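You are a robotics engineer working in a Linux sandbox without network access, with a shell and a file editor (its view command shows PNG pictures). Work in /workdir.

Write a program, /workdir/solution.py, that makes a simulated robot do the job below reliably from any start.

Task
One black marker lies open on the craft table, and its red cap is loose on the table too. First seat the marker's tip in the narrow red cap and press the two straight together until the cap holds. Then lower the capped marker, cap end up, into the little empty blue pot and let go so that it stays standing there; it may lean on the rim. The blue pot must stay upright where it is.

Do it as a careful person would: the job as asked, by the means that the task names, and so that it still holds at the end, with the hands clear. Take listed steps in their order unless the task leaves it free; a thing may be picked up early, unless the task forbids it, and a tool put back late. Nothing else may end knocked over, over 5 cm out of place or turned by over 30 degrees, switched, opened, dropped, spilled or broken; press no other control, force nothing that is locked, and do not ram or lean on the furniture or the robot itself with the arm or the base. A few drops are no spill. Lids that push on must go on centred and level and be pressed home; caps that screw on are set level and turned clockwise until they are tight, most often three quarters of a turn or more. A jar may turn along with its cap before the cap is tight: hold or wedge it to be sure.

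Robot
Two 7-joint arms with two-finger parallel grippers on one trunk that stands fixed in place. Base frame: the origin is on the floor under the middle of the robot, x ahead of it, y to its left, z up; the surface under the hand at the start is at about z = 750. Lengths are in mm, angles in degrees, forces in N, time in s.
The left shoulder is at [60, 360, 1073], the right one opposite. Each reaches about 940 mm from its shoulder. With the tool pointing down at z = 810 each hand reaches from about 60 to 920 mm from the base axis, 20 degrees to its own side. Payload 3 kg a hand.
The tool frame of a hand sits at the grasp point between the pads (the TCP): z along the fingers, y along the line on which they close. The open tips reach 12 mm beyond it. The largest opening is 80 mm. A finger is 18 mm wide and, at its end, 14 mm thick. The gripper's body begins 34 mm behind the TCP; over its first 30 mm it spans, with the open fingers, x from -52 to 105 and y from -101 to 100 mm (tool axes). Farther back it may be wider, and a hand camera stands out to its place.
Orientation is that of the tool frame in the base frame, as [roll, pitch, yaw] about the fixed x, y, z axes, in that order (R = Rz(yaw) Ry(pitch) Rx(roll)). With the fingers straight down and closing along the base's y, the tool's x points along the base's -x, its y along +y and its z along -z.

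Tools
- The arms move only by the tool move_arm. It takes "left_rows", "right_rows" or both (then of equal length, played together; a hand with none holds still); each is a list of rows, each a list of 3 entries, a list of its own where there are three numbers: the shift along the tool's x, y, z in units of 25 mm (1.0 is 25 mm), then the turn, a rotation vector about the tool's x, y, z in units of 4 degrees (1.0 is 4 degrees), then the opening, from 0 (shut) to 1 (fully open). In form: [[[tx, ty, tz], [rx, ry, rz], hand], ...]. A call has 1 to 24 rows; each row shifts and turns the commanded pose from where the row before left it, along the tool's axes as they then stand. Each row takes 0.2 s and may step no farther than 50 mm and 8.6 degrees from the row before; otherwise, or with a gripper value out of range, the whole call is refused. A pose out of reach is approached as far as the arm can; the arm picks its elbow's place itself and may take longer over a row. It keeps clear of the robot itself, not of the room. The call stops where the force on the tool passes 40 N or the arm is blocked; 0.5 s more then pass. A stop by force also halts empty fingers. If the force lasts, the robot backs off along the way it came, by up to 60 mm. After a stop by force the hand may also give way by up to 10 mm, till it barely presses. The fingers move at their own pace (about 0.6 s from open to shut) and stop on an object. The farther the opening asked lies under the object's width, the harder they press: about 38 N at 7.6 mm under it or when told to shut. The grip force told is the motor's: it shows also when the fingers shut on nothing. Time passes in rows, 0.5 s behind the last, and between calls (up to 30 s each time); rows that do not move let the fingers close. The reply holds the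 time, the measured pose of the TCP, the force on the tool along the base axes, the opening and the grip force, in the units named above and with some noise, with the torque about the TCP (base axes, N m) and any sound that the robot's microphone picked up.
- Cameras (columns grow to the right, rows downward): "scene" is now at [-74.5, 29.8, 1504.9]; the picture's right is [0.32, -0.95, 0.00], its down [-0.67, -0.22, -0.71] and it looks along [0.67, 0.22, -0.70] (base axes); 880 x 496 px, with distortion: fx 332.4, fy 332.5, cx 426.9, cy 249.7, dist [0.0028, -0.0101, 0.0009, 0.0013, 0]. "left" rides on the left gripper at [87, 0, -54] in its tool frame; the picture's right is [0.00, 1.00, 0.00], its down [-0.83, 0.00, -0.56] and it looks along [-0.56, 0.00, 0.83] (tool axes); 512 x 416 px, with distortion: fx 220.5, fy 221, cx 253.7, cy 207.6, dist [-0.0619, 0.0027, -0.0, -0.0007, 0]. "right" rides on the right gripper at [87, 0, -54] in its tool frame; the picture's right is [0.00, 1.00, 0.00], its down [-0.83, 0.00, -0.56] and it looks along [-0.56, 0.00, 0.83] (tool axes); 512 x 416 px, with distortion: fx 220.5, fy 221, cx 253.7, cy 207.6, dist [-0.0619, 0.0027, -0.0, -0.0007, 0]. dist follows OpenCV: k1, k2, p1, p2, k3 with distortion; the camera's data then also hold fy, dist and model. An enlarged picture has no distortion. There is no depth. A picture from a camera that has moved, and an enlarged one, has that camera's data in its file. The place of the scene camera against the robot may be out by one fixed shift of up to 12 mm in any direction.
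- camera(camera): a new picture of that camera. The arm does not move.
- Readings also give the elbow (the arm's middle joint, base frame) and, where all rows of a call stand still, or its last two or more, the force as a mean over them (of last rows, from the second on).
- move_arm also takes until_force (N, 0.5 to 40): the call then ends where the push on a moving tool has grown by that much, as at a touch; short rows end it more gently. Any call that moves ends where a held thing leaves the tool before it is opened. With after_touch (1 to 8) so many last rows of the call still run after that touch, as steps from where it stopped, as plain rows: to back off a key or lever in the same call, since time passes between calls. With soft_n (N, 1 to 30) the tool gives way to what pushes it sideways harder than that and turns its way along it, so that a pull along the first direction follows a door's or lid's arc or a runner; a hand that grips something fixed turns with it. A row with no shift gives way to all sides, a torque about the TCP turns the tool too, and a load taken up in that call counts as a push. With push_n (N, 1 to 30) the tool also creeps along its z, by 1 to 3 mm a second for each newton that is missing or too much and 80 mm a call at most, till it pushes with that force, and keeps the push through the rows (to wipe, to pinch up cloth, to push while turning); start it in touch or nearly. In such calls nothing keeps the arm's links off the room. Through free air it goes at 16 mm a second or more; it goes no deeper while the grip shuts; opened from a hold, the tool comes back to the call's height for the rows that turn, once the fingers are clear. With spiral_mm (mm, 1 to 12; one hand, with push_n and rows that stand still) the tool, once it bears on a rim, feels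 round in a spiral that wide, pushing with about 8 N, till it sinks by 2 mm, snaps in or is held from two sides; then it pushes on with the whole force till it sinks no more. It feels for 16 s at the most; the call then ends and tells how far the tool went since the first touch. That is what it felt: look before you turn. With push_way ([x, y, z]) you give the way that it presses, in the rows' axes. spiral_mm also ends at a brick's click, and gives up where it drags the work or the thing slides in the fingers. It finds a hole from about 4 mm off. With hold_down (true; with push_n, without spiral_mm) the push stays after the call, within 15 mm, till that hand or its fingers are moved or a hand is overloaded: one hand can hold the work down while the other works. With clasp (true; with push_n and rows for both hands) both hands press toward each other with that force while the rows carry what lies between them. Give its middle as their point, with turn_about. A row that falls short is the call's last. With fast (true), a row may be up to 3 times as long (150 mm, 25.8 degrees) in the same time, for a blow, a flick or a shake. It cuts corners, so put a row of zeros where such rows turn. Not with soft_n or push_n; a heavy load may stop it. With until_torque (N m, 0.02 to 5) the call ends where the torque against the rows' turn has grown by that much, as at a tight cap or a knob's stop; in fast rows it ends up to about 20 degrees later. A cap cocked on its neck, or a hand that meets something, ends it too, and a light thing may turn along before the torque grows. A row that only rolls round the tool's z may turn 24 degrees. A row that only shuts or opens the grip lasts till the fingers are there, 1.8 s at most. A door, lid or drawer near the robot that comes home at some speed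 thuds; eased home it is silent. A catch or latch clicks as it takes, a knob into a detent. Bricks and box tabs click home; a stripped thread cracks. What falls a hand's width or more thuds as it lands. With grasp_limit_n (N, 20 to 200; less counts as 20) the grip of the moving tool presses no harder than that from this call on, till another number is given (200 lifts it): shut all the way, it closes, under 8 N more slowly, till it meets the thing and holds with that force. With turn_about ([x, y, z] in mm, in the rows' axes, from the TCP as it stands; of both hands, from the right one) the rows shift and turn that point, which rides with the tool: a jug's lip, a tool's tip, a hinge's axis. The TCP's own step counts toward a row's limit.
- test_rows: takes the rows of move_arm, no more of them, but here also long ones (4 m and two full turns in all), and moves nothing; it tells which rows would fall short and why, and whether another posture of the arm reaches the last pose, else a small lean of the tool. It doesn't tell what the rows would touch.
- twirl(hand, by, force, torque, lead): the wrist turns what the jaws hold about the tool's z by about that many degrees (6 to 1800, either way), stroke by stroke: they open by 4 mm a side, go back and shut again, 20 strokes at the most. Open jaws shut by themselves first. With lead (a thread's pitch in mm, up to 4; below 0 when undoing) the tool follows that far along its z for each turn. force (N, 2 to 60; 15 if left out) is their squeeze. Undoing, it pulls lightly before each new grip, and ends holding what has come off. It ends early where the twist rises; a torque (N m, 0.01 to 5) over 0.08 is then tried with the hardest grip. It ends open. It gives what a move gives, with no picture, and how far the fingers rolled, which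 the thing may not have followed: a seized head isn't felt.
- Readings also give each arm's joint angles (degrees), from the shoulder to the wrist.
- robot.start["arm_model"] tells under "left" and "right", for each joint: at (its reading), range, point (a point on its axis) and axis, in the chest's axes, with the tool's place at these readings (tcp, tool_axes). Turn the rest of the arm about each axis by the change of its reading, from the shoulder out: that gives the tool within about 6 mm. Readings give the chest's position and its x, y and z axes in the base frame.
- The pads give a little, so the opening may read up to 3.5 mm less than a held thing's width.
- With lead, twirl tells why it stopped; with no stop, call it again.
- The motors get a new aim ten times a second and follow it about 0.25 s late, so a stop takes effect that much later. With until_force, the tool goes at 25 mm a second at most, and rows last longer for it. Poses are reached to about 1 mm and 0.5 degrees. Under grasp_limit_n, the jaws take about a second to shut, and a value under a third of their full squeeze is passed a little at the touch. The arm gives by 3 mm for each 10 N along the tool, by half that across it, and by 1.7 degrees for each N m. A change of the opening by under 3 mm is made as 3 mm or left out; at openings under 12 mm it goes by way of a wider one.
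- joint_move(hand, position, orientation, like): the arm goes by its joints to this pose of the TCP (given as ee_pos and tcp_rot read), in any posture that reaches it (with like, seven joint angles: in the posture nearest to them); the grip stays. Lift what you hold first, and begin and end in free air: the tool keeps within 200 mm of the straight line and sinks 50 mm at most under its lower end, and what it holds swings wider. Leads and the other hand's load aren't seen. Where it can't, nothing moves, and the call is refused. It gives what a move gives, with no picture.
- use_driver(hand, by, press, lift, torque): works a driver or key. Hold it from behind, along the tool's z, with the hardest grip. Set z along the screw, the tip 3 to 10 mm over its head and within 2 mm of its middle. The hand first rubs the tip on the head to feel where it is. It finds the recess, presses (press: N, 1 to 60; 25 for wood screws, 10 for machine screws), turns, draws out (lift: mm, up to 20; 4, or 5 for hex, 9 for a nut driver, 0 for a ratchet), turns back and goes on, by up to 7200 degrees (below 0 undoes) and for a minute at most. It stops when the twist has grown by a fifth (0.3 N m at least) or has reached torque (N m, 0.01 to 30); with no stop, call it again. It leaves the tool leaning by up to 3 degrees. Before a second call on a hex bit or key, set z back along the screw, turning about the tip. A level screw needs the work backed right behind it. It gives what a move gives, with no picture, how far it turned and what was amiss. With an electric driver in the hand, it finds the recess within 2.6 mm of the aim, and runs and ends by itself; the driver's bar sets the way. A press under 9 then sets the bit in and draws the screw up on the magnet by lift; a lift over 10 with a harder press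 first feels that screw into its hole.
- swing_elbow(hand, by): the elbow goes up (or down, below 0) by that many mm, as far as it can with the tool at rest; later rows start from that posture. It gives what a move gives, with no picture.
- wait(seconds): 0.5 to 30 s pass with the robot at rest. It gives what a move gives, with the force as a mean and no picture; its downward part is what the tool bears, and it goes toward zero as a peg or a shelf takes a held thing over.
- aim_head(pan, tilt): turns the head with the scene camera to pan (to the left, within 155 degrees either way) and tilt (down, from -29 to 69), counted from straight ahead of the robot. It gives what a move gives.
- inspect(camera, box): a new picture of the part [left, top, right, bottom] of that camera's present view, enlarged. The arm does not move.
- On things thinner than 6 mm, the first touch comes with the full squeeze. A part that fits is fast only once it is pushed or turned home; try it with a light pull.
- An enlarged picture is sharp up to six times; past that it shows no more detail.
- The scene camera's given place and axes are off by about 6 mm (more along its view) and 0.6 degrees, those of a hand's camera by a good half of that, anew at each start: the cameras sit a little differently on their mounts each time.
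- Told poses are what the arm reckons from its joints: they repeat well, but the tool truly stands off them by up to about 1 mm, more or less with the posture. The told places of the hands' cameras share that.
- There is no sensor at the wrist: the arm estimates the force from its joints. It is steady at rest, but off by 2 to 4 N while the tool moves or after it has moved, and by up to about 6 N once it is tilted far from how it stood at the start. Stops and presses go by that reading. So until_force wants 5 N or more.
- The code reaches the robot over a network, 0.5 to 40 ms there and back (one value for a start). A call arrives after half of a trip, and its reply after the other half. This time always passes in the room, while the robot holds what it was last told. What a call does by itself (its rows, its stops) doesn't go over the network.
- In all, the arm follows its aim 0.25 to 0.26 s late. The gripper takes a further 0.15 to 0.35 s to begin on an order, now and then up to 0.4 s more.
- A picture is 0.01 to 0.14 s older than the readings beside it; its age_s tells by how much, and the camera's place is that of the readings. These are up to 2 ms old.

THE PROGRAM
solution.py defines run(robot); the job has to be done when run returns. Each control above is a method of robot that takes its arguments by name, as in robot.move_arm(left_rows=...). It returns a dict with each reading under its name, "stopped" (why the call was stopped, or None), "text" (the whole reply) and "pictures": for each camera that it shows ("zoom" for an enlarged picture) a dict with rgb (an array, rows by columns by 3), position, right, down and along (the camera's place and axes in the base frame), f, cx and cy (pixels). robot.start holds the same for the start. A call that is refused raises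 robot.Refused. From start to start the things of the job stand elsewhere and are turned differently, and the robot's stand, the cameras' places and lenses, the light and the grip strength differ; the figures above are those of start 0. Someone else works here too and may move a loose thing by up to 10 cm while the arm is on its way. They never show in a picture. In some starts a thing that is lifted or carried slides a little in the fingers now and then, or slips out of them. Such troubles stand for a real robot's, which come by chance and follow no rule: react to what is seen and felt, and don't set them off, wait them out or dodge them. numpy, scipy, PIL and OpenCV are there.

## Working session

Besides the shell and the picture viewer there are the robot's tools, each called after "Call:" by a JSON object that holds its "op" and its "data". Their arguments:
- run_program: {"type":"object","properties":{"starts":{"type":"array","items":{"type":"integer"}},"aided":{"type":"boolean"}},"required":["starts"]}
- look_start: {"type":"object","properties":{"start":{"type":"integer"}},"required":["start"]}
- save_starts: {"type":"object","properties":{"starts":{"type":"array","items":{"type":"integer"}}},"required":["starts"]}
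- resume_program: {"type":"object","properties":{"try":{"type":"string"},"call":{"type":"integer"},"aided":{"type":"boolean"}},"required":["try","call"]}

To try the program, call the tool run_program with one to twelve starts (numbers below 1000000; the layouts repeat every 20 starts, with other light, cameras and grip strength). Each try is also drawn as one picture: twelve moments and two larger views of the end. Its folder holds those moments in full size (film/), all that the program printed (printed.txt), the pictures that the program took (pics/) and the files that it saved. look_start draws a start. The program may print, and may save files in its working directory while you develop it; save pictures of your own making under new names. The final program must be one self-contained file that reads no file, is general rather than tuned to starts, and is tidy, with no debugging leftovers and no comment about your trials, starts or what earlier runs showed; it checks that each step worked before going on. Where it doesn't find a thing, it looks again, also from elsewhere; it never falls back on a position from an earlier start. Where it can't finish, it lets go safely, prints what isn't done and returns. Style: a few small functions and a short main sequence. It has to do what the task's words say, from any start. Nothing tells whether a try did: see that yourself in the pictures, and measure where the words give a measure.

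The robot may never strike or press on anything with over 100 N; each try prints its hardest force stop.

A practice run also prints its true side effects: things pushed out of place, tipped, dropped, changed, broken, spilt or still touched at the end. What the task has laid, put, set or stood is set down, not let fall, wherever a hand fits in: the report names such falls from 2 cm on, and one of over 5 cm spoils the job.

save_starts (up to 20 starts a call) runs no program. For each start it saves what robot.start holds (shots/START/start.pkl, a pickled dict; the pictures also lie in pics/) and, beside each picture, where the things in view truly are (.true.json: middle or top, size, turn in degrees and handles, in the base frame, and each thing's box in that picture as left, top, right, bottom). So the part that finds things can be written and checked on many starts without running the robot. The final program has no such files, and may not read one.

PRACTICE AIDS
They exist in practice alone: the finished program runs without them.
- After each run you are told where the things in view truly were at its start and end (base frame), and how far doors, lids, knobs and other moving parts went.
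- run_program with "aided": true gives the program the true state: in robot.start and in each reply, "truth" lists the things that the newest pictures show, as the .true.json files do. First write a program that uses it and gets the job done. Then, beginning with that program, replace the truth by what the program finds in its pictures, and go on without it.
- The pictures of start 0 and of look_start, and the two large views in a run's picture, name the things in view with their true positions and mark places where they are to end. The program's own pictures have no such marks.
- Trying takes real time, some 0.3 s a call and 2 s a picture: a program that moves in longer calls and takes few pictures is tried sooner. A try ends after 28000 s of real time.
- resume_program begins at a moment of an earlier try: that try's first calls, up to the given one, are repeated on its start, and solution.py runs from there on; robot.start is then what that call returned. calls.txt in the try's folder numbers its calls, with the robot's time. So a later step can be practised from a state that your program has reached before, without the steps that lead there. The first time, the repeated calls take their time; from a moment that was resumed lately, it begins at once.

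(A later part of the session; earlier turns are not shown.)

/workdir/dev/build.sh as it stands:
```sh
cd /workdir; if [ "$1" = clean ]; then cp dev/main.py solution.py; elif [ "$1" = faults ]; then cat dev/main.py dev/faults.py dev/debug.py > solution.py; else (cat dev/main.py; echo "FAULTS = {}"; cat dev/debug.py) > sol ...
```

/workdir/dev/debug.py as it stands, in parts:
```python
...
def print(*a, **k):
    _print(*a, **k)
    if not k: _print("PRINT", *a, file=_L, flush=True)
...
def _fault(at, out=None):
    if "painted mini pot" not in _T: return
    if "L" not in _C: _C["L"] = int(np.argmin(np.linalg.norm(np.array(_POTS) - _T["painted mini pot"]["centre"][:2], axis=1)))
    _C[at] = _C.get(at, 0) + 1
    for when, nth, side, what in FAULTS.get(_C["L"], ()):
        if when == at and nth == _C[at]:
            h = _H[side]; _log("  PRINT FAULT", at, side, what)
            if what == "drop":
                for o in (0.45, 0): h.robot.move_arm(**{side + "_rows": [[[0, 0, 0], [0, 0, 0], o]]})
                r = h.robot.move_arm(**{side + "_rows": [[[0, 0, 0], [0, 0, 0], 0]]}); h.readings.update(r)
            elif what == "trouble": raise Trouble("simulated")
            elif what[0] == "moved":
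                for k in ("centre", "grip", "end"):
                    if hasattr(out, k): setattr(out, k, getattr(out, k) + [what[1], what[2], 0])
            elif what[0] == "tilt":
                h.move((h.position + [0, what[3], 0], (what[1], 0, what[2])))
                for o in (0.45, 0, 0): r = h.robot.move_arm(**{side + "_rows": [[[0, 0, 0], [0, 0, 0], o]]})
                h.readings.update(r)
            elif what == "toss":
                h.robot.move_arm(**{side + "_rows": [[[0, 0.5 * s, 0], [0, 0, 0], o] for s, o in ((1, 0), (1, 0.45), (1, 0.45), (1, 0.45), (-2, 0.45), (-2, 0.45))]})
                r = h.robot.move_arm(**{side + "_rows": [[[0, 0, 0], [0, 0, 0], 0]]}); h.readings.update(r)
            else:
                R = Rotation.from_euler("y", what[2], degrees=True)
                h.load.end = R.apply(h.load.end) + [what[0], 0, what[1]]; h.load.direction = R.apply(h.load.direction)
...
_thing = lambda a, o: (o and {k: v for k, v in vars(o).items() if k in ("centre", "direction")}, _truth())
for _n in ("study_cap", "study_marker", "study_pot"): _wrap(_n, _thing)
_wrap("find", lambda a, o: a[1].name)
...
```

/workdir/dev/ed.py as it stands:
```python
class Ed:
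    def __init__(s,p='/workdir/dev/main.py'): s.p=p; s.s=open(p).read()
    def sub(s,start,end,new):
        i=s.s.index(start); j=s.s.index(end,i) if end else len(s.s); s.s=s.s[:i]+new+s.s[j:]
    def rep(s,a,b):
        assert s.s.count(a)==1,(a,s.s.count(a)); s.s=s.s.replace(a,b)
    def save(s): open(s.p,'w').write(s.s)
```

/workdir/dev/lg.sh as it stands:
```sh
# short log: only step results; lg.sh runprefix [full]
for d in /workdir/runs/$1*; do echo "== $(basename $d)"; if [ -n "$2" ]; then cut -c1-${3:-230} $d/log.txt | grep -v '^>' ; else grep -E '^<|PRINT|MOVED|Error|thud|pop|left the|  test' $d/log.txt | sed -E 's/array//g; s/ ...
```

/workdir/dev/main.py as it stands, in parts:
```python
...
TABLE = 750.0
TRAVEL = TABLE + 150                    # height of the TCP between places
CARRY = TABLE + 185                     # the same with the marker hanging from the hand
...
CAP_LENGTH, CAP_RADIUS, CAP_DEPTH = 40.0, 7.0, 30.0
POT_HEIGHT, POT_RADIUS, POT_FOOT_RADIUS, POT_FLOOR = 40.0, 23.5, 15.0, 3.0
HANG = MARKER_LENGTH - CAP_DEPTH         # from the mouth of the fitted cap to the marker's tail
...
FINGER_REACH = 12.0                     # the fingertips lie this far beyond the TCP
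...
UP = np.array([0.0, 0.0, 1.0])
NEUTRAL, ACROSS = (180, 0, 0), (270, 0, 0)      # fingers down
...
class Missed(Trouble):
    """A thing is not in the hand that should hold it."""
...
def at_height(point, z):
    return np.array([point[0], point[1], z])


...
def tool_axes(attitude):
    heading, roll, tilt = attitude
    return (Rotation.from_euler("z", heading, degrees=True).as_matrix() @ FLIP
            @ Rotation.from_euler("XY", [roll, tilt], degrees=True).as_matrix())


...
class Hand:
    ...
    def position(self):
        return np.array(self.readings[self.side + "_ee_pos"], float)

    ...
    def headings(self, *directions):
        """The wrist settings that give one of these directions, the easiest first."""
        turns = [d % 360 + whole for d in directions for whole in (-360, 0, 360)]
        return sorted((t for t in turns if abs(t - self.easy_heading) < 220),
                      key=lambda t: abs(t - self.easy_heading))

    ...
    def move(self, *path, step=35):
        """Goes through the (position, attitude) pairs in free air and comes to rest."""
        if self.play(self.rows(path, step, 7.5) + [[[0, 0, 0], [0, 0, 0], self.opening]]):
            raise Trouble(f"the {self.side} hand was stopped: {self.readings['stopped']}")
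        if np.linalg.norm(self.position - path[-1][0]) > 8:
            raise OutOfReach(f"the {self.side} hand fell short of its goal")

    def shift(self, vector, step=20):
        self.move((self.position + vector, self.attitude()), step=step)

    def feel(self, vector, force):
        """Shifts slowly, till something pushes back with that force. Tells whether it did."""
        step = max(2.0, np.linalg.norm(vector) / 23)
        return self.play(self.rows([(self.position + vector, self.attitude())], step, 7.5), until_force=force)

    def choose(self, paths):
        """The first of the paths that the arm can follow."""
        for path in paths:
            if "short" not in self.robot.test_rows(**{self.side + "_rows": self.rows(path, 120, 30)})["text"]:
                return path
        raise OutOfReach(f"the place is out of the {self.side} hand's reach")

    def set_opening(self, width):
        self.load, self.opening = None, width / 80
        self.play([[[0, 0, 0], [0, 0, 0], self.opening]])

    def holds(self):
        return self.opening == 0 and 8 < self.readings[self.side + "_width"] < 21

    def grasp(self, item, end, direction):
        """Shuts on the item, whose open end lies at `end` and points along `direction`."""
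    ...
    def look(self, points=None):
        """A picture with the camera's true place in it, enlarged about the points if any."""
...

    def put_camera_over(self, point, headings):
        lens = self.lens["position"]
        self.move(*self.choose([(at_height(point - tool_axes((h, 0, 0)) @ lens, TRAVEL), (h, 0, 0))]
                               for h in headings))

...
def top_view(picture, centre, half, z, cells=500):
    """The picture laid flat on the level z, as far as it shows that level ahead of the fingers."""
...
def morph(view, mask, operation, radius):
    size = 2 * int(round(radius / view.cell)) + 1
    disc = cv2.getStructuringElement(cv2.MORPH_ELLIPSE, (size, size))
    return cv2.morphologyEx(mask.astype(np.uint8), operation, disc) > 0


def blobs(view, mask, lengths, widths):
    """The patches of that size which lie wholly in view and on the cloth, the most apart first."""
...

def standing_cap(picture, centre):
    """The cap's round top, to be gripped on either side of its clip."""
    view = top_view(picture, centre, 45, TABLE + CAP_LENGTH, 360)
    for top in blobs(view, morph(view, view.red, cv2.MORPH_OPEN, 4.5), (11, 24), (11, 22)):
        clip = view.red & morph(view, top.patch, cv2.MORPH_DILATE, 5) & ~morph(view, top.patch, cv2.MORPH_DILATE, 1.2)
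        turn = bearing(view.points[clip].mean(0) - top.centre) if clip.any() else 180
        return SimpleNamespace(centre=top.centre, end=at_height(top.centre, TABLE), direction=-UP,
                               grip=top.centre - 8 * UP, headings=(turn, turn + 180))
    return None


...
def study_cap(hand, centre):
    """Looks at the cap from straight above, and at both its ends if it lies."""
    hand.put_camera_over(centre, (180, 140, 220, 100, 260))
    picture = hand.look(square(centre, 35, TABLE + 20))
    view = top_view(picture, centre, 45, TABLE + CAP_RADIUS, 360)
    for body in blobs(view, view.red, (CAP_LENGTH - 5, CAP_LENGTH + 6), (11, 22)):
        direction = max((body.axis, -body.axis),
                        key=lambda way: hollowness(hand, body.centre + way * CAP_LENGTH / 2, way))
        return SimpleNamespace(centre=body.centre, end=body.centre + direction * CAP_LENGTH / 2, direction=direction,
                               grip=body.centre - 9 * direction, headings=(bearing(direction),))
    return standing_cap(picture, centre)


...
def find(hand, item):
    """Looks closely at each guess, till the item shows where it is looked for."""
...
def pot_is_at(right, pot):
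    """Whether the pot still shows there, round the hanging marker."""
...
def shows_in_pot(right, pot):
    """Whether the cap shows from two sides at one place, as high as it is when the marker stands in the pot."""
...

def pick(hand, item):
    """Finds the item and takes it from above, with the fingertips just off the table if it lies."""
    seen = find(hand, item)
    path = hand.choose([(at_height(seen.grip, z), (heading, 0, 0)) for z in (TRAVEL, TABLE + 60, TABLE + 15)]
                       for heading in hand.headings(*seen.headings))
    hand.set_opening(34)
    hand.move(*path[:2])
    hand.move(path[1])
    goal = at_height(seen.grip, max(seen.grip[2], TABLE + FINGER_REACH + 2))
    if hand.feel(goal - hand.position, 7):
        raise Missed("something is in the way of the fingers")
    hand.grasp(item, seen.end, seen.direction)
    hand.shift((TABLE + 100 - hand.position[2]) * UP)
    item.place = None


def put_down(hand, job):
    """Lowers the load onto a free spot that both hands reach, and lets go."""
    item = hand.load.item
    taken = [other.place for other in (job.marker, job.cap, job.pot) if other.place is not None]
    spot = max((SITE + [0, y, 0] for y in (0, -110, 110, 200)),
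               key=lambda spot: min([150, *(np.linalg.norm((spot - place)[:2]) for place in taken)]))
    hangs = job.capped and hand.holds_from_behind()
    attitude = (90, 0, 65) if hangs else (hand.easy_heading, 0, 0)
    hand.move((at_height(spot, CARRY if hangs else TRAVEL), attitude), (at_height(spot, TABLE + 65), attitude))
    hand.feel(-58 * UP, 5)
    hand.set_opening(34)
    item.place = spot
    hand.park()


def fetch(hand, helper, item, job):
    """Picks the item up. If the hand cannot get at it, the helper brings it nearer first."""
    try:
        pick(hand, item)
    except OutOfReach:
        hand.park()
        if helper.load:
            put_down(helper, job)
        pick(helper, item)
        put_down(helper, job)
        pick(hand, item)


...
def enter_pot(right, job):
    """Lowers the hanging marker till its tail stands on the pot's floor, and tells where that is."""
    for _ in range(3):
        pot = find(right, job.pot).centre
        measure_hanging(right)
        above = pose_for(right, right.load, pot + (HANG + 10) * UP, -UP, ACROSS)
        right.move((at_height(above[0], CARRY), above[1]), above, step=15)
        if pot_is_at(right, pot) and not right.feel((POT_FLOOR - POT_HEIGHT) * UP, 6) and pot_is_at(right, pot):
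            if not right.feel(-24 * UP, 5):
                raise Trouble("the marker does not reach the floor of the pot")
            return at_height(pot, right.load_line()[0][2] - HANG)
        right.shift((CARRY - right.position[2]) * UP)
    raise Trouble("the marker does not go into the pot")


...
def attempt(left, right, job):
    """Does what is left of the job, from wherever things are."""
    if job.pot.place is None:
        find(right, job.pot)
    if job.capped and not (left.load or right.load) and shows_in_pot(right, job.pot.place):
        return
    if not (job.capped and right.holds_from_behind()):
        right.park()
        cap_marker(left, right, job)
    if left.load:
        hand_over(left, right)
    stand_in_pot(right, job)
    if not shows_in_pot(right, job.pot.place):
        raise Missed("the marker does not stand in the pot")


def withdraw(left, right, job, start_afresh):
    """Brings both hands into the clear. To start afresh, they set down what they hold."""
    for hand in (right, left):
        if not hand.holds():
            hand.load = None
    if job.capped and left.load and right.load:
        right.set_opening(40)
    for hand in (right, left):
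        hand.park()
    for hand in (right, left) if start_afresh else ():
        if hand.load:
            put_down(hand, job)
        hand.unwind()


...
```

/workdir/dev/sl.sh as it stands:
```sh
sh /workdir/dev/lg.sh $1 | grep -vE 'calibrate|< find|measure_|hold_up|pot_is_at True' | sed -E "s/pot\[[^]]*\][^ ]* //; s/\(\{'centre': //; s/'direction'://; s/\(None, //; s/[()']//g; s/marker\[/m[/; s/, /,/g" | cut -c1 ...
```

Call:
{"op": "run_program", "data": {"starts": [0,1,2,3,5,7], "aided": true}}

```text
start 0: the program ran to its end; ended at 212 s after 148 calls; force stops 0; side effects: none; picture: runs/021_start0/film.png
truly, at the start (base frame, mm): red marker middle [420.0, 7.0, 756.0], turned 180.0 degrees; painted mini pot middle [624.0, -182.0, 770.0], turned -142.0 degrees; lemon yellow marker cap middle [680.0, 193.0, 838.0], turned -175.0 degrees; grey marker cap middle [693.0, 164.0, 845.0], turned -116.0 degrees; royal blue marker cap middle [716.0, 186.0, 858.0], turned 3.0 degrees; white marker cap middle [687.0, 219.0, 839.0], turned 165.0 degrees; lilac marker cap middle [720.0, 174.0, 858.0], turned 160.0 degrees; mint marker cap middle [706.0, 148.0, 842.0], turned -126.0 degrees; ivory marker cap middle [728.0, 196.0, 857.0], turned 30.0 degrees; bunny tail middle [654.0, 123.0, 799.0], turned 180.0 degrees; statice sprig middle [641.0, 99.0, 793.0], turned 180.0 degrees; cotton boll middle [648.0, 137.0, 791.0], turned 180.0 degrees; pale pink marker cap middle [712.0, 236.0, 840.0], turned 7.0 degrees; small cotton boll middle [637.0, 109.0, 788.0], turned 180.0 degrees; straw flower middle [670.0, 104.0, 799.0], turned 180.0 degrees; seed head middle [656.0, 96.0, 794.0], turned 180.0 degrees
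truly, at the end (base frame, mm): red marker middle [625.0, -161.0, 803.0], turned 103.0 degrees; painted mini pot middle [624.0, -183.0, 770.0], turned -142.0 degrees; red marker cap middle [625.0, -138.0, 843.0], turned -91.0 degrees; clay-filled pot middle [679.0, 367.0, 770.0], turned 30.0 degrees; clay-filled pot middle [700.0, 442.0, 770.0], turned 180.0 degrees; seed head middle [656.0, 96.0, 794.0], turned 180.0 degrees; statice sprig middle [641.0, 99.0, 793.0], turned 180.0 degrees; straw flower middle [670.0, 104.0, 799.0], turned 180.0 degrees; small cotton boll middle [637.0, 109.0, 788.0], turned 180.0 degrees; berry sprig middle [677.0, 115.0, 795.0], turned 180.0 degrees; bunny tail middle [654.0, 123.0, 799.0], turned 180.0 degrees; flat-back gem middle [639.0, 83.0, 752.0], turned 180.0 degrees; dried flower pot middle [662.0, 112.0, 770.0], turned 180.0 degrees; sponge middle [575.0, 690.0, 766.0]; mint marker cap middle [706.0, 148.0, 842.0], turned -126.0 degrees; label sheet middle [812.0, 13.0, 758.0], turned 179.0 degrees
Trouble: simulated.
The capped marker stands in the blue pot.

start 1: the program ran to its end; ended at 257 s after 167 calls; force stops 0; side effects: none; picture: runs/021_start1/film.png
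truly, at the start (base frame, mm): red marker middle [470.0, 7.0, 756.0], turned -180.0 degrees; painted mini pot middle [503.0, -348.0, 770.0], turned 85.0 degrees; royal blue marker cap middle [765.0, 186.0, 858.0], turned 3.0 degrees; lemon yellow marker cap middle [730.0, 193.0, 838.0], turned -175.0 degrees; grey marker cap middle [743.0, 164.0, 845.0], turned -116.0 degrees; lilac marker cap middle [769.0, 174.0, 858.0], turned 160.0 degrees; white marker cap middle [737.0, 219.0, 839.0], turned 165.0 degrees; ivory marker cap middle [778.0, 197.0, 857.0], turned 30.0 degrees; mint marker cap middle [756.0, 148.0, 842.0], turned -126.0 degrees; pale pink marker cap middle [761.0, 236.0, 840.0], turned 7.0 degrees; violet marker cap middle [791.0, 178.0, 849.0], turned -38.0 degrees; salmon marker cap middle [791.0, 161.0, 848.0], turned -87.0 degrees; petrol marker cap middle [783.0, 245.0, 839.0], turned 38.0 degrees; grass green marker cap middle [815.0, 214.0, 857.0], turned 144.0 degrees; lime marker cap middle [813.0, 181.0, 850.0], turned -23.0 degrees; bunny tail middle [704.0, 123.0, 799.0], turned -180.0 degrees
truly, at the end (base frame, mm): red marker middle [503.0, -329.0, 802.0], turned -160.0 degrees; painted mini pot middle [503.0, -350.0, 770.0], turned 85.0 degrees; red marker cap middle [505.0, -304.0, 842.0], turned -64.0 degrees; clay-filled pot middle [728.0, 368.0, 770.0], turned 30.0 degrees; clay-filled pot middle [750.0, 442.0, 770.0], turned 180.0 degrees; sponge middle [625.0, 690.0, 766.0]; white marker cap middle [737.0, 219.0, 839.0], turned 165.0 degrees; pale pink marker cap middle [761.0, 236.0, 840.0], turned 7.0 degrees; lemon yellow marker cap middle [730.0, 193.0, 838.0], turned -175.0 degrees; foam brush middle [757.0,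 528.0, 763.0], turned -163.0 degrees; clay-filled pot middle [803.0, 382.0, 770.0], turned -40.0 degrees; foam brush middle [776.0, 503.0, 765.0], turned -179.0 degrees; glitter tube middle [780.0, 297.0, 758.0], turned -167.0 degrees; steel dish middle [779.0, 298.0, 756.0], turned -180.0 degrees; petrol marker cap middle [783.0, 245.0, 839.0], turned 38.0 degrees; foam brush middle [779.0, 515.0, 756.0], turned 161.0 degrees
Trouble: a thing has slipped out of the fingers.
Trouble: simulated.
The capped marker stands in the blue pot.

start 2: the program ran to its end; ended at 167 s after 117 calls; force stops 0; side effects: none; picture: runs/021_start2/film.png
truly, at the start (base frame, mm): red marker middle [520.0, 107.0, 756.0], turned 180.0 degrees; painted mini pot middle [634.0, -211.0, 770.0], turned 152.0 degrees; lemon yellow marker cap middle [780.0, 293.0, 838.0], turned -175.0 degrees; grey marker cap middle [793.0, 264.0, 845.0], turned -116.0 degrees; white marker cap middle [788.0, 319.0, 839.0], turned 165.0 degrees; royal blue marker cap middle [816.0, 286.0, 858.0], turned 3.0 degrees; bunny tail middle [754.0, 223.0, 799.0], turned 180.0 degrees; mint marker cap middle [806.0, 248.0, 842.0], turned -126.0 degrees; statice sprig middle [741.0, 199.0, 793.0], turned 180.0 degrees; lilac marker cap middle [820.0, 273.0, 858.0], turned 160.0 degrees; cotton boll middle [748.0, 237.0, 791.0], turned 180.0 degrees; small cotton boll middle [737.0, 209.0, 788.0], turned 180.0 degrees; straw flower middle [770.0, 204.0, 799.0], turned 180.0 degrees; ivory marker cap middle [828.0, 296.0, 857.0], turned 30.0 degrees; red marker cap middle [518.0, 200.0, 770.0], turned 180.0 degrees; seed head middle [756.0, 196.0, 794.0], turned 180.0 degrees
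truly, at the end (base frame, mm): red marker middle [635.0, -191.0, 802.0], turned 82.0 degrees; painted mini pot middle [634.0, -213.0, 770.0], turned 153.0 degrees; red marker cap middle [635.0, -167.0, 842.0], turned -98.0 degrees; clay-filled pot middle [779.0, 467.0, 770.0], turned 30.0 degrees; white marker cap middle [788.0, 319.0, 839.0], turned 165.0 degrees; lemon yellow marker cap middle [780.0, 293.0, 838.0], turned -175.0 degrees; cotton boll middle [748.0, 237.0, 791.0], turned 180.0 degrees; small cotton boll middle [737.0, 209.0, 788.0], turned 180.0 degrees; pale pink marker cap middle [812.0, 336.0, 840.0], turned 7.0 degrees; bunny tail middle [754.0, 223.0, 799.0], turned 180.0 degrees; statice sprig middle [741.0, 199.0, 793.0], turned 180.0 degrees; grey marker cap middle [793.0, 264.0, 845.0], turned -116.0 degrees; paper blossom middle [775.0, 241.0, 793.0], turned 180.0 degrees; royal blue marker cap middle [816.0, 286.0, 858.0], turned 3.0 degrees; white marker middle [801.0, 293.0, 801.0], turned 165.0 degrees; petrol marker cap middle [833.0, 345.0, 839.0], turned 38.0 degrees
Trouble: something is in the way of the fingers.
Trouble: something is in the way of the fingers.
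The capped marker stands in the blue pot.

start 3: the program ran to its end; ended at 116 s after 82 calls; force stops 0; side effects: none; picture: runs/021_start3/film.png
truly, at the start (base frame, mm): red marker middle [520.0, 107.0, 756.0], turned -180.0 degrees; painted mini pot middle [722.0, -227.0, 770.0], turned 35.0 degrees; red marker cap middle [518.0, 200.0, 770.0], turned 180.0 degrees; statice sprig middle [741.0, 199.0, 793.0], turned 180.0 degrees; small cotton boll middle [737.0, 209.0, 788.0], turned 180.0 degrees; bunny tail middle [754.0, 223.0, 799.0], turned -180.0 degrees; seed head middle [756.0, 196.0, 794.0], turned 180.0 degrees; cotton boll middle [748.0, 238.0, 791.0], turned -180.0 degrees; straw flower middle [770.0, 204.0, 799.0], turned -180.0 degrees; grey marker cap middle [793.0, 264.0, 845.0], turned -116.0 degrees; lemon yellow marker cap middle [780.0, 293.0, 838.0], turned -175.0 degrees; berry sprig middle [777.0, 215.0, 795.0], turned 180.0 degrees; mint marker cap middle [806.0, 248.0, 842.0], turned -126.0 degrees; paper blossom middle [775.0, 241.0, 793.0], turned 180.0 degrees; dried flower pot middle [762.0, 212.0, 770.0], turned 180.0 degrees; white marker cap middle [787.0, 319.0, 839.0], turned 165.0 degrees
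truly, at the end (base frame, mm): red marker middle [723.0, -184.0, 807.0], turned 0.0 degrees; painted mini pot middle [722.0, -227.0, 770.0], turned 35.0 degrees; red marker cap middle [721.0, -184.0, 854.0], turned 180.0 degrees; clay-filled pot middle [778.0, 468.0, 770.0], turned 30.0 degrees; white marker cap middle [787.0, 319.0, 839.0], turned 165.0 degrees; lemon yellow marker cap middle [780.0, 293.0, 838.0], turned -175.0 degrees; cotton boll middle [748.0, 238.0, 791.0], turned -180.0 degrees; pale pink marker cap middle [811.0, 336.0, 840.0], turned 7.0 degrees; bunny tail middle [754.0, 223.0, 799.0], turned -180.0 degrees; statice sprig middle [741.0, 199.0, 793.0], turned 180.0 degrees; grey marker cap middle [793.0, 264.0, 845.0], turned -116.0 degrees; paper blossom middle [775.0, 241.0, 793.0], turned 180.0 degrees; clay-filled pot middle [800.0, 542.0, 770.0], turned 180.0 degrees; royal blue marker cap middle [815.0, 286.0, 858.0], turned 3.0 degrees; white marker middle [800.0, 293.0, 801.0], turned 165.0 degrees; petrol marker cap middle [833.0, 345.0, 839.0], turned 38.0 degrees
Trouble: a thing has slipped out of the fingers.
The capped marker stands in the blue pot.

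start 5: the program ran to its end; ended at 118 s after 87 calls; force stops 0; side effects: none; picture: runs/021_start5/film.png
truly, at the start (base frame, mm): red marker middle [470.0, 107.0, 756.0], turned -180.0 degrees; painted mini pot middle [656.0, -245.0, 770.0], turned -80.0 degrees; grey marker cap middle [743.0, 264.0, 845.0], turned -116.0 degrees; lemon yellow marker cap middle [730.0, 293.0, 838.0], turned -175.0 degrees; royal blue marker cap middle [765.0, 286.0, 858.0], turned 3.0 degrees; lilac marker cap middle [769.0, 274.0, 858.0], turned 160.0 degrees; white marker cap middle [737.0, 319.0, 839.0], turned 165.0 degrees; mint marker cap middle [756.0, 248.0, 842.0], turned -126.0 degrees; ivory marker cap middle [778.0, 297.0, 857.0], turned 30.0 degrees; bunny tail middle [704.0, 223.0, 799.0], turned -180.0 degrees; statice sprig middle [691.0, 199.0, 793.0], turned 180.0 degrees; straw flower middle [720.0, 204.0, 799.0], turned -180.0 degrees; pale pink marker cap middle [761.0, 336.0, 840.0], turned 7.0 degrees; cotton boll middle [698.0, 238.0, 791.0], turned -180.0 degrees; small cotton boll middle [687.0, 209.0, 788.0], turned 180.0 degrees; salmon marker cap middle [791.0, 261.0, 848.0], turned -87.0 degrees
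truly, at the end (base frame, mm): red marker middle [646.0, -264.0, 802.0], turned 99.0 degrees; painted mini pot middle [656.0, -245.0, 770.0], turned -80.0 degrees; red marker cap middle [633.0, -288.0, 841.0], turned -86.0 degrees; clay-filled pot middle [728.0, 468.0, 770.0], turned 30.0 degrees; white marker cap middle [737.0, 319.0, 839.0], turned 165.0 degrees; lemon yellow marker cap middle [730.0, 293.0, 838.0], turned -175.0 degrees; cotton boll middle [698.0, 238.0, 791.0], turned -180.0 degrees; pale pink marker cap middle [761.0, 336.0, 840.0], turned 7.0 degrees; small cotton boll middle [687.0, 209.0, 788.0], turned 180.0 degrees; grey marker cap middle [743.0, 264.0, 845.0], turned -116.0 degrees; bunny tail middle [704.0, 223.0, 799.0], turned -180.0 degrees; paper blossom middle [725.0, 241.0, 793.0], turned 180.0 degrees; statice sprig middle [691.0, 199.0, 793.0], turned 180.0 degrees; petrol marker cap middle [783.0, 345.0, 839.0], turned 38.0 degrees; royal blue marker cap middle [765.0, 286.0, 858.0], turned 3.0 degrees; white marker middle [750.0, 293.0, 801.0], turned 165.0 degrees
Trouble: a thing has slipped out of the fingers.
The capped marker stands in the blue pot.

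start 7: the program ran to its end; ended at 162 s after 110 calls; force stops 0; side effects: none; picture: runs/021_start7/film.png
truly, at the start (base frame, mm): red marker middle [420.0, 7.0, 756.0], turned -180.0 degrees; painted mini pot middle [494.0, -414.0, 770.0], turned -167.0 degrees; red marker cap middle [418.0, 100.0, 770.0], turned 180.0 degrees; statice sprig middle [641.0, 99.0, 793.0], turned 180.0 degrees; small cotton boll middle [637.0, 109.0, 788.0], turned 180.0 degrees; seed head middle [656.0, 96.0, 794.0], turned 180.0 degrees; bunny tail middle [654.0, 123.0, 799.0], turned -180.0 degrees; straw flower middle [670.0, 104.0, 799.0], turned -180.0 degrees; grey marker cap middle [693.0, 164.0, 845.0], turned -116.0 degrees; cotton boll middle [648.0, 138.0, 791.0], turned -180.0 degrees; mint marker cap middle [706.0, 148.0, 842.0], turned -126.0 degrees; lemon yellow marker cap middle [680.0, 193.0, 838.0], turned -175.0 degrees; berry sprig middle [677.0, 115.0, 795.0], turned 180.0 degrees; lilac marker cap middle [719.0, 174.0, 858.0], turned 160.0 degrees; royal blue marker cap middle [715.0, 186.0, 858.0], turned 3.0 degrees; paper blossom middle [675.0, 141.0, 793.0], turned 180.0 degrees
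truly, at the end (base frame, mm): red marker middle [497.0, -394.0, 802.0], turned -116.0 degrees; painted mini pot middle [495.0, -415.0, 770.0], turned -167.0 degrees; red marker cap middle [497.0, -370.0, 843.0], turned -96.0 degrees; clay-filled pot middle [678.0, 368.0, 770.0], turned 30.0 degrees; clay-filled pot middle [700.0, 442.0, 770.0], turned 180.0 degrees; sponge middle [575.0, 690.0, 766.0]; white marker cap middle [687.0, 219.0, 839.0], turned 165.0 degrees; pale pink marker cap middle [711.0, 236.0, 840.0], turned 7.0 degrees; clay-filled pot middle [753.0, 382.0, 770.0], turned -40.0 degrees; foam brush middle [726.0, 503.0, 765.0], turned -179.0 degrees; lemon yellow marker cap middle [680.0, 193.0, 838.0], turned -175.0 degrees; glitter tube middle [730.0, 297.0, 758.0], turned -167.0 degrees; foam brush middle [729.0, 515.0, 756.0], turned 161.0 degrees; steel dish middle [729.0, 298.0, 756.0], turned -180.0 degrees; petrol marker cap middle [733.0, 245.0, 839.0], turned 38.0 degrees; clay-filled pot middle [775.0, 457.0, 771.0], turned -110.0 degrees
Trouble: a thing has slipped out of the fingers.
The capped marker stands in the blue pot.
```

```bash
cd /workdir
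for s in 1 2; do sh dev/sl.sh 021_start$s 130 | grep -v "pot_is_at np.True" | tail -n +5; done | cut -c1-140; grep -h joint_move runs/021_start0/log.txt
```

```text
< wears_cap False,m[470,8,842]y179t90 cap[468,100,770]y180t0
< study_cap [469.3,100.4,790. ], [-0.,-0.,-1.]},m[420,429,890]y-90t93 cap[468,100,770]y180t0
< pick m[420,429,890]y-90t93 cap[468,99,838]y180t0
 #53 t75.2 r n5 uf [490.0,-52.6,969.4] [179.9,0.1,179.7] F [-0.3,-1.7,0.0] w 11.2 0.0 g 22.9 q [ 6 5 29 130 -3 46 38] thud stopped
PRINT Trouble: a thing has slipped out of the fingers.
< withdraw m[451,417,929]y5t6 cap[487,-45,756]y178t90
< wears_cap False,m[451,417,930]y5t6 cap[487,-45,756]y178t90
< hollowness np.float320.42284274,m[451,418,931]y5t6 cap[487,-45,756]y178t90
< hollowness np.float32-0.14421396,m[451,417,931]y5t6 cap[487,-45,756]y178t90
< study_cap [487.3,-44.8,757. ], [0.1,1. ,0. ]},m[451,417,931]y5t6 cap[487,-45,756]y178t90
< pick m[451,418,931]y5t6 cap[488,-45,842]y175t91
< line_up m[492,-3,880]y5t6 cap[492,-9,952]y92t5
< press_on m[492,-1,875]y6t6 cap[492,-5,921]y94t6
< take_over m[492,-1,874]y6t6 cap[492,-4,921]y94t7
< hand_over m[492,-9,881]y-51t1 cap[494,-7,928]y37t1
 PRINT FAULT >enter_pot right trouble
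PRINT Trouble: simulated.
 !! MOVED #113 red marker [491.0,59.0,774.0] -165.0 -> [458.0,57.0,757.0] 175.0
< put_down m[458,57,757]y175t89 cap[453,10,757]y176t89
 #116 PRINT joint_move right [480.2,-240.1,1000.5] [ 2. -14. 14. 145. 4. 48. 12.] None
 #117 PRINT joint_move left [449.6,430.3,999.9] [-25. -22. 15. 152. 7. 49. -15.] None
< withdraw m[458,57,757]y175t89 cap[453,10,757]y176t89
< shows_in_pot False,m[458,57,757]y175t89 cap[453,10,757]y176t89
< study_marker [457. ,69. ,756.1], [-0.1,-1. ,-0. ]},m[458,57,757]y175t89 cap[453,10,757]y176t89
< pick m[457,57,844]y176t90 cap[452,11,843]y177t90
< wears_cap True,m[457,57,844]y176t90 cap[452,11,843]y177t90
< take_over m[489,1,878]y114t1 cap[487,-1,925]y-158t1
< hand_over m[488,-1,883]y113t1 cap[487,-1,930]y-159t1
< study_pot [ 502.6,-349.2,790. ]},m[504,-304,866]y112t0 cap[502,-304,913]y-160t0
< pot_is_at True,m[503,-345,847]y-158t3 cap[504,-349,894]y-70t3
< pot_is_at True,m[504,-345,811]y-158t3 cap[504,-349,857]y-70t3
< enter_pot [ 502.6,-349.2,763. ],m[504,-345,810]y-158t3 cap[505,-349,857]y-70t3
< stand_in_pot m[503,-329,802]y-160t34 cap[505,-304,842]y-64t34
< shows_in_pot True,m[503,-329,802]y-160t34 cap[505,-304,842]y-64t34
PRINT The capped marker stands in the blue pot.
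PRINT Trouble: something is in the way of the fingers.
< withdraw m[520,107,756]y180t90 cap[518,200,770]y180t0
< study_marker [520.9,105.1,756.1], [0.,1.,0.]},m[520,107,756]y180t90 cap[518,200,770]y180t0
< pick m[521,107,843]y-180t90 cap[518,200,770]y180t0
< wears_cap False,m[521,107,843]y-180t90 cap[518,200,770]y180t0
< study_cap [521.6,199.2,790. ], [-0.,-0.,-1.]},m[423,430,886]y-90t97 cap[518,200,770]y180t0
 PRINT FAULT <find right moved,5,24
PRINT Trouble: something is in the way of the fingers.
< withdraw m[422,430,886]y-90t97 cap[518,200,770]y180t0
< wears_cap False,m[422,430,886]y-90t97 cap[518,200,770]y180t0
< study_cap [522.1,199.2,790. ], [-0.,-0.,-1.]},m[421,431,886]y-90t97 cap[518,200,770]y180t0
< pick m[422,431,886]y-90t97 cap[518,199,838]y180t0
< line_up m[490,-6,876]y0t10 cap[487,-18,947]y179t9
< press_on m[490,-3,865]y1t9 cap[489,-11,911]y-180t9
< hand_over m[487,-12,880]y1t2 cap[487,-12,927]y-180t2
< study_pot [ 635.8,-212.3,790. ]},m[632,-168,880]y0t1 cap[631,-168,927]y180t1
 PRINT FAULT <find right moved,-14,14
< pot_is_at False,m[621,-199,862]y91t1 cap[621,-200,909]y-90t1
< study_pot [ 636. ,-212.4,790. ]},m[633,-167,880]y1t2 cap[632,-167,927]y-180t2
< pot_is_at True,m[636,-213,861]y90t1 cap[636,-214,908]y-90t1
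< pot_is_at True,m[636,-213,826]y90t1 cap[636,-214,873]y-90t1
< enter_pot [ 636. ,-212.4,748.5],m[636,-213,810]y90t2 cap[636,-214,857]y-90t1
< stand_in_pot m[635,-191,802]y82t34 cap[635,-167,842]y-98t34
< shows_in_pot True,m[635,-191,802]y82t34 cap[635,-167,842]y-98t34
PRINT The capped marker stands in the blue pot.
  #74 PRINT joint_move right [479.4, -239.8, 1000.0] [ -2. -14.  18. 145.   6.  49.  12.] None
  #81 PRINT joint_move left [450.3, 430.2, 1000.1] [  8. -22. -19. 152.  -9.  49.  -3.] None
```

```bash
cd /workdir/dev; cat > /tmp/e.py <<'E'
import sys; sys.path.insert(0,'/workdir/dev')
from ed import Ed
e=Ed()
e.rep('''    def put_camera_over(self, point, headings):
        lens = self.lens["position"]
        self.move(*self.choose([(at_height(point - tool_axes((h, 0, 0)) @ lens, TRAVEL), (h, 0, 0))]
''','''    def put_camera_over(self, point, headings=(180, 140, 220, 100, 260), height=TRAVEL):
        lens = self.lens["position"]
        self.move(*self.choose([(at_height(point - tool_axes((h, 0, 0)) @ lens, height), (h, 0, 0))]
''')
e.rep("hand.put_camera_over(centre, (180, 140, 220, 100, 260))","hand.put_camera_over(centre)")
e.rep('''def standing_cap(picture, centre):
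    """The cap's round top, to be gripped on either side of its clip."""
    view = top_view(picture, centre, 45, TABLE + CAP_LENGTH, 360)
    for top in blobs(view, morph(view, view.red, cv2.MORPH_OPEN, 4.5), (11, 24), (11, 22)):''',
'''def standing_cap(picture, centre, height):
    """The upright cap's round top at that height, to be gripped on either side of its clip."""
    view = top_view(picture, centre, 45, TABLE + height, 360)
    for top in blobs(view, morph(view, view.red, cv2.MORPH_OPEN, 4.5), (11, 22), (11, 22)):''')
e.rep("end=at_height(top.centre, TABLE), direction=-UP,","end=top.centre - CAP_LENGTH * UP, direction=-UP,")
e.rep("    return standing_cap(picture, centre)\n",'''    return standing_cap(picture, centre, CAP_LENGTH)


def upright_marker(hand, place):
    """The cap of the capped marker, if that has landed standing on its tail near the place."""
    for _ in range(2):
        hand.put_camera_over(place, height=CARRY + 30)
        picture = hand.look()
        view = top_view(picture, place, 70, TABLE + HANG + CAP_LENGTH)
        if not view.red.any():
            return None
        place = np.median(view.points[view.red], 0)
    return standing_cap(picture, place, HANG + CAP_LENGTH)
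''')
e.sub('def pick(','def put_down(','''def pick(hand, item, seen):
    """Takes the item from above, with the fingertips just off the table if it lies."""
    grip = at_height(seen.grip, max(seen.grip[2], TABLE + FINGER_REACH + 2))
    over = at_height(grip, max(grip[2] + 28, TABLE + 60))
    path = hand.choose([(point, (heading, 0, 0)) for point in (over + 90 * UP, over, grip)]
                       for heading in hand.headings(*seen.headings))
    hand.set_opening(34)
    hand.move(*path[:2])
    hand.move(path[1])
    if hand.feel(grip - hand.position, 7):
        raise Missed("something is in the way of the fingers")
    hand.grasp(item, seen.end, seen.direction)
    hand.shift((over[2] + 40 - hand.position[2]) * UP)
    item.place = None


''')
e.rep('''    try:
        pick(hand, item)
''','''    try:
        pick(hand, item, find(hand, item))
''')
e.rep('''        pick(helper, item)
        put_down(helper, job)
        pick(hand, item)
''','''        pick(helper, item, find(helper, item))
        put_down(helper, job)
        pick(hand, item, find(hand, item))
''')
e.rep('''        if pot_is_at(right, pot) and not right.feel((POT_FLOOR - POT_HEIGHT) * UP, 6) and pot_is_at(right, pot):
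            if not right.feel(-24 * UP, 5):''','''        if pot_is_at(right, pot) and not right.feel(-25 * UP, 6) and pot_is_at(right, pot):
            if not right.feel(-38 * UP, 5):''')
e.rep('''    if job.capped and not (left.load or right.load) and shows_in_pot(right, job.pot.place):
        return
''','''    if job.capped and not (left.load or right.load):
        standing = job.cap.place is not None and upright_marker(right, job.cap.place)
        if standing:
            pick(right, job.cap, standing)
        elif shows_in_pot(right, job.pot.place):
            return
''')
e.rep('''        if not hand.holds():
            hand.load = None
''','''        if hand.load and not hand.holds():
            hand.load.item.place, hand.load = hand.position, None
''')
e.rep("POT_HEIGHT, POT_RADIUS, POT_FOOT_RADIUS, POT_FLOOR = 40.0, 23.5, 15.0, 3.0","POT_HEIGHT, POT_RADIUS, POT_FOOT_RADIUS = 40.0, 23.5, 15.0")
e.save()
e=Ed('/workdir/dev/debug.py')
e.rep('"study_pot"): _wrap','"study_pot", "upright_marker"): _wrap')
e.save()
E
python3 /tmp/e.py; grep -n POT_FLOOR main.py; grep -h "^< study_cap" ../runs/0[12]*/log.txt | wc -l; cat > /tmp/sc.py <<'E'
import sys,pickle,glob,re,numpy as np,cv2
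sys.path.insert(0,'/workdir/dev')
from main import *
out=[]
for d in sorted(glob.glob('/workdir/runs/0[12]*/pics.pkl')):
    d=d[:-9]
    try: P=pickle.load(open(d+'/pics.pkl','rb')); L=open(d+'/log.txt').read().split('\n')
    except Exception: continue
    for i,l in enumerate(L):
        m=re.search(r'pic #\d+ \[(\d+)\]',L[i-1])
        if l.startswith('< study_cap') and '790' in l and m:
            p=P[int(m.group(1))]; c=np.mean(p['pts'],0)
            view = top_view(p, c, 45, TABLE + 40, 360)
            for top in blobs(view, morph(view, view.red, cv2.MORPH_OPEN, 4.5), (11, 24), (11, 22)): out.append((round(top.length,1),round(top.apart,2),round(np.linalg.norm((top.centre-c)[:2]))))
print(sorted(out)[:4],sorted(out)[-8:],len(out),min(o[1] for o in out))
E
python3 /tmp/sc.py
```

```text
129
[(np.float64(13.5), np.float64(1.0), 6), (np.float64(13.5), np.float64(1.0), 6), (np.float64(13.5), np.float64(1.0), 6), (np.float64(13.7), np.float64(1.0), 0)] [(np.float64(14.0), np.float64(1.0), 6), (np.float64(14.0), np.float64(1.0), 7), (np.float64(14.0), np.float64(1.0), 7), (np.float64(14.0), np.float64(1.0), 7), (np.float64(14.0), np.float64(1.0), 8), (np.float64(14.0), np.float64(1.0), 9), (np.float64(14.3), np.float64(1.0), 1), (np.float64(14.3), np.float64(1.0), 11)] 62 1.0
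```

```bash
cd /workdir/dev; python3 - <<'E'
from ed import Ed
e=Ed('/workdir/dev/debug.py')
e.rep('''            elif what == "trouble"''','''            elif what[0] == "at":
                h.move((np.array(what[1], float), NEUTRAL))
                for o in (0.45, 0, 0): r = h.robot.move_arm(**{side + "_rows": [[[0, 0, 0], [0, 0, 0], o]]})
                h.readings.update(r)
            elif what == "trouble"''')
e.save()
E
cat > faults.py <<'E'

FAULTS = {
 3: [("<measure_hanging", 1, "right", "drop")],
 9: [("<measure_hanging", 1, "right", "drop")],
 16: [("<measure_hanging", 1, "right", "toss")],
 19: [("<measure_hanging", 1, "right", "toss")],
 6: [(">line_up", 1, "right", ("at", (330, -200, 930)))],
}
E
sh build.sh faults
```

```text
(no output)
```

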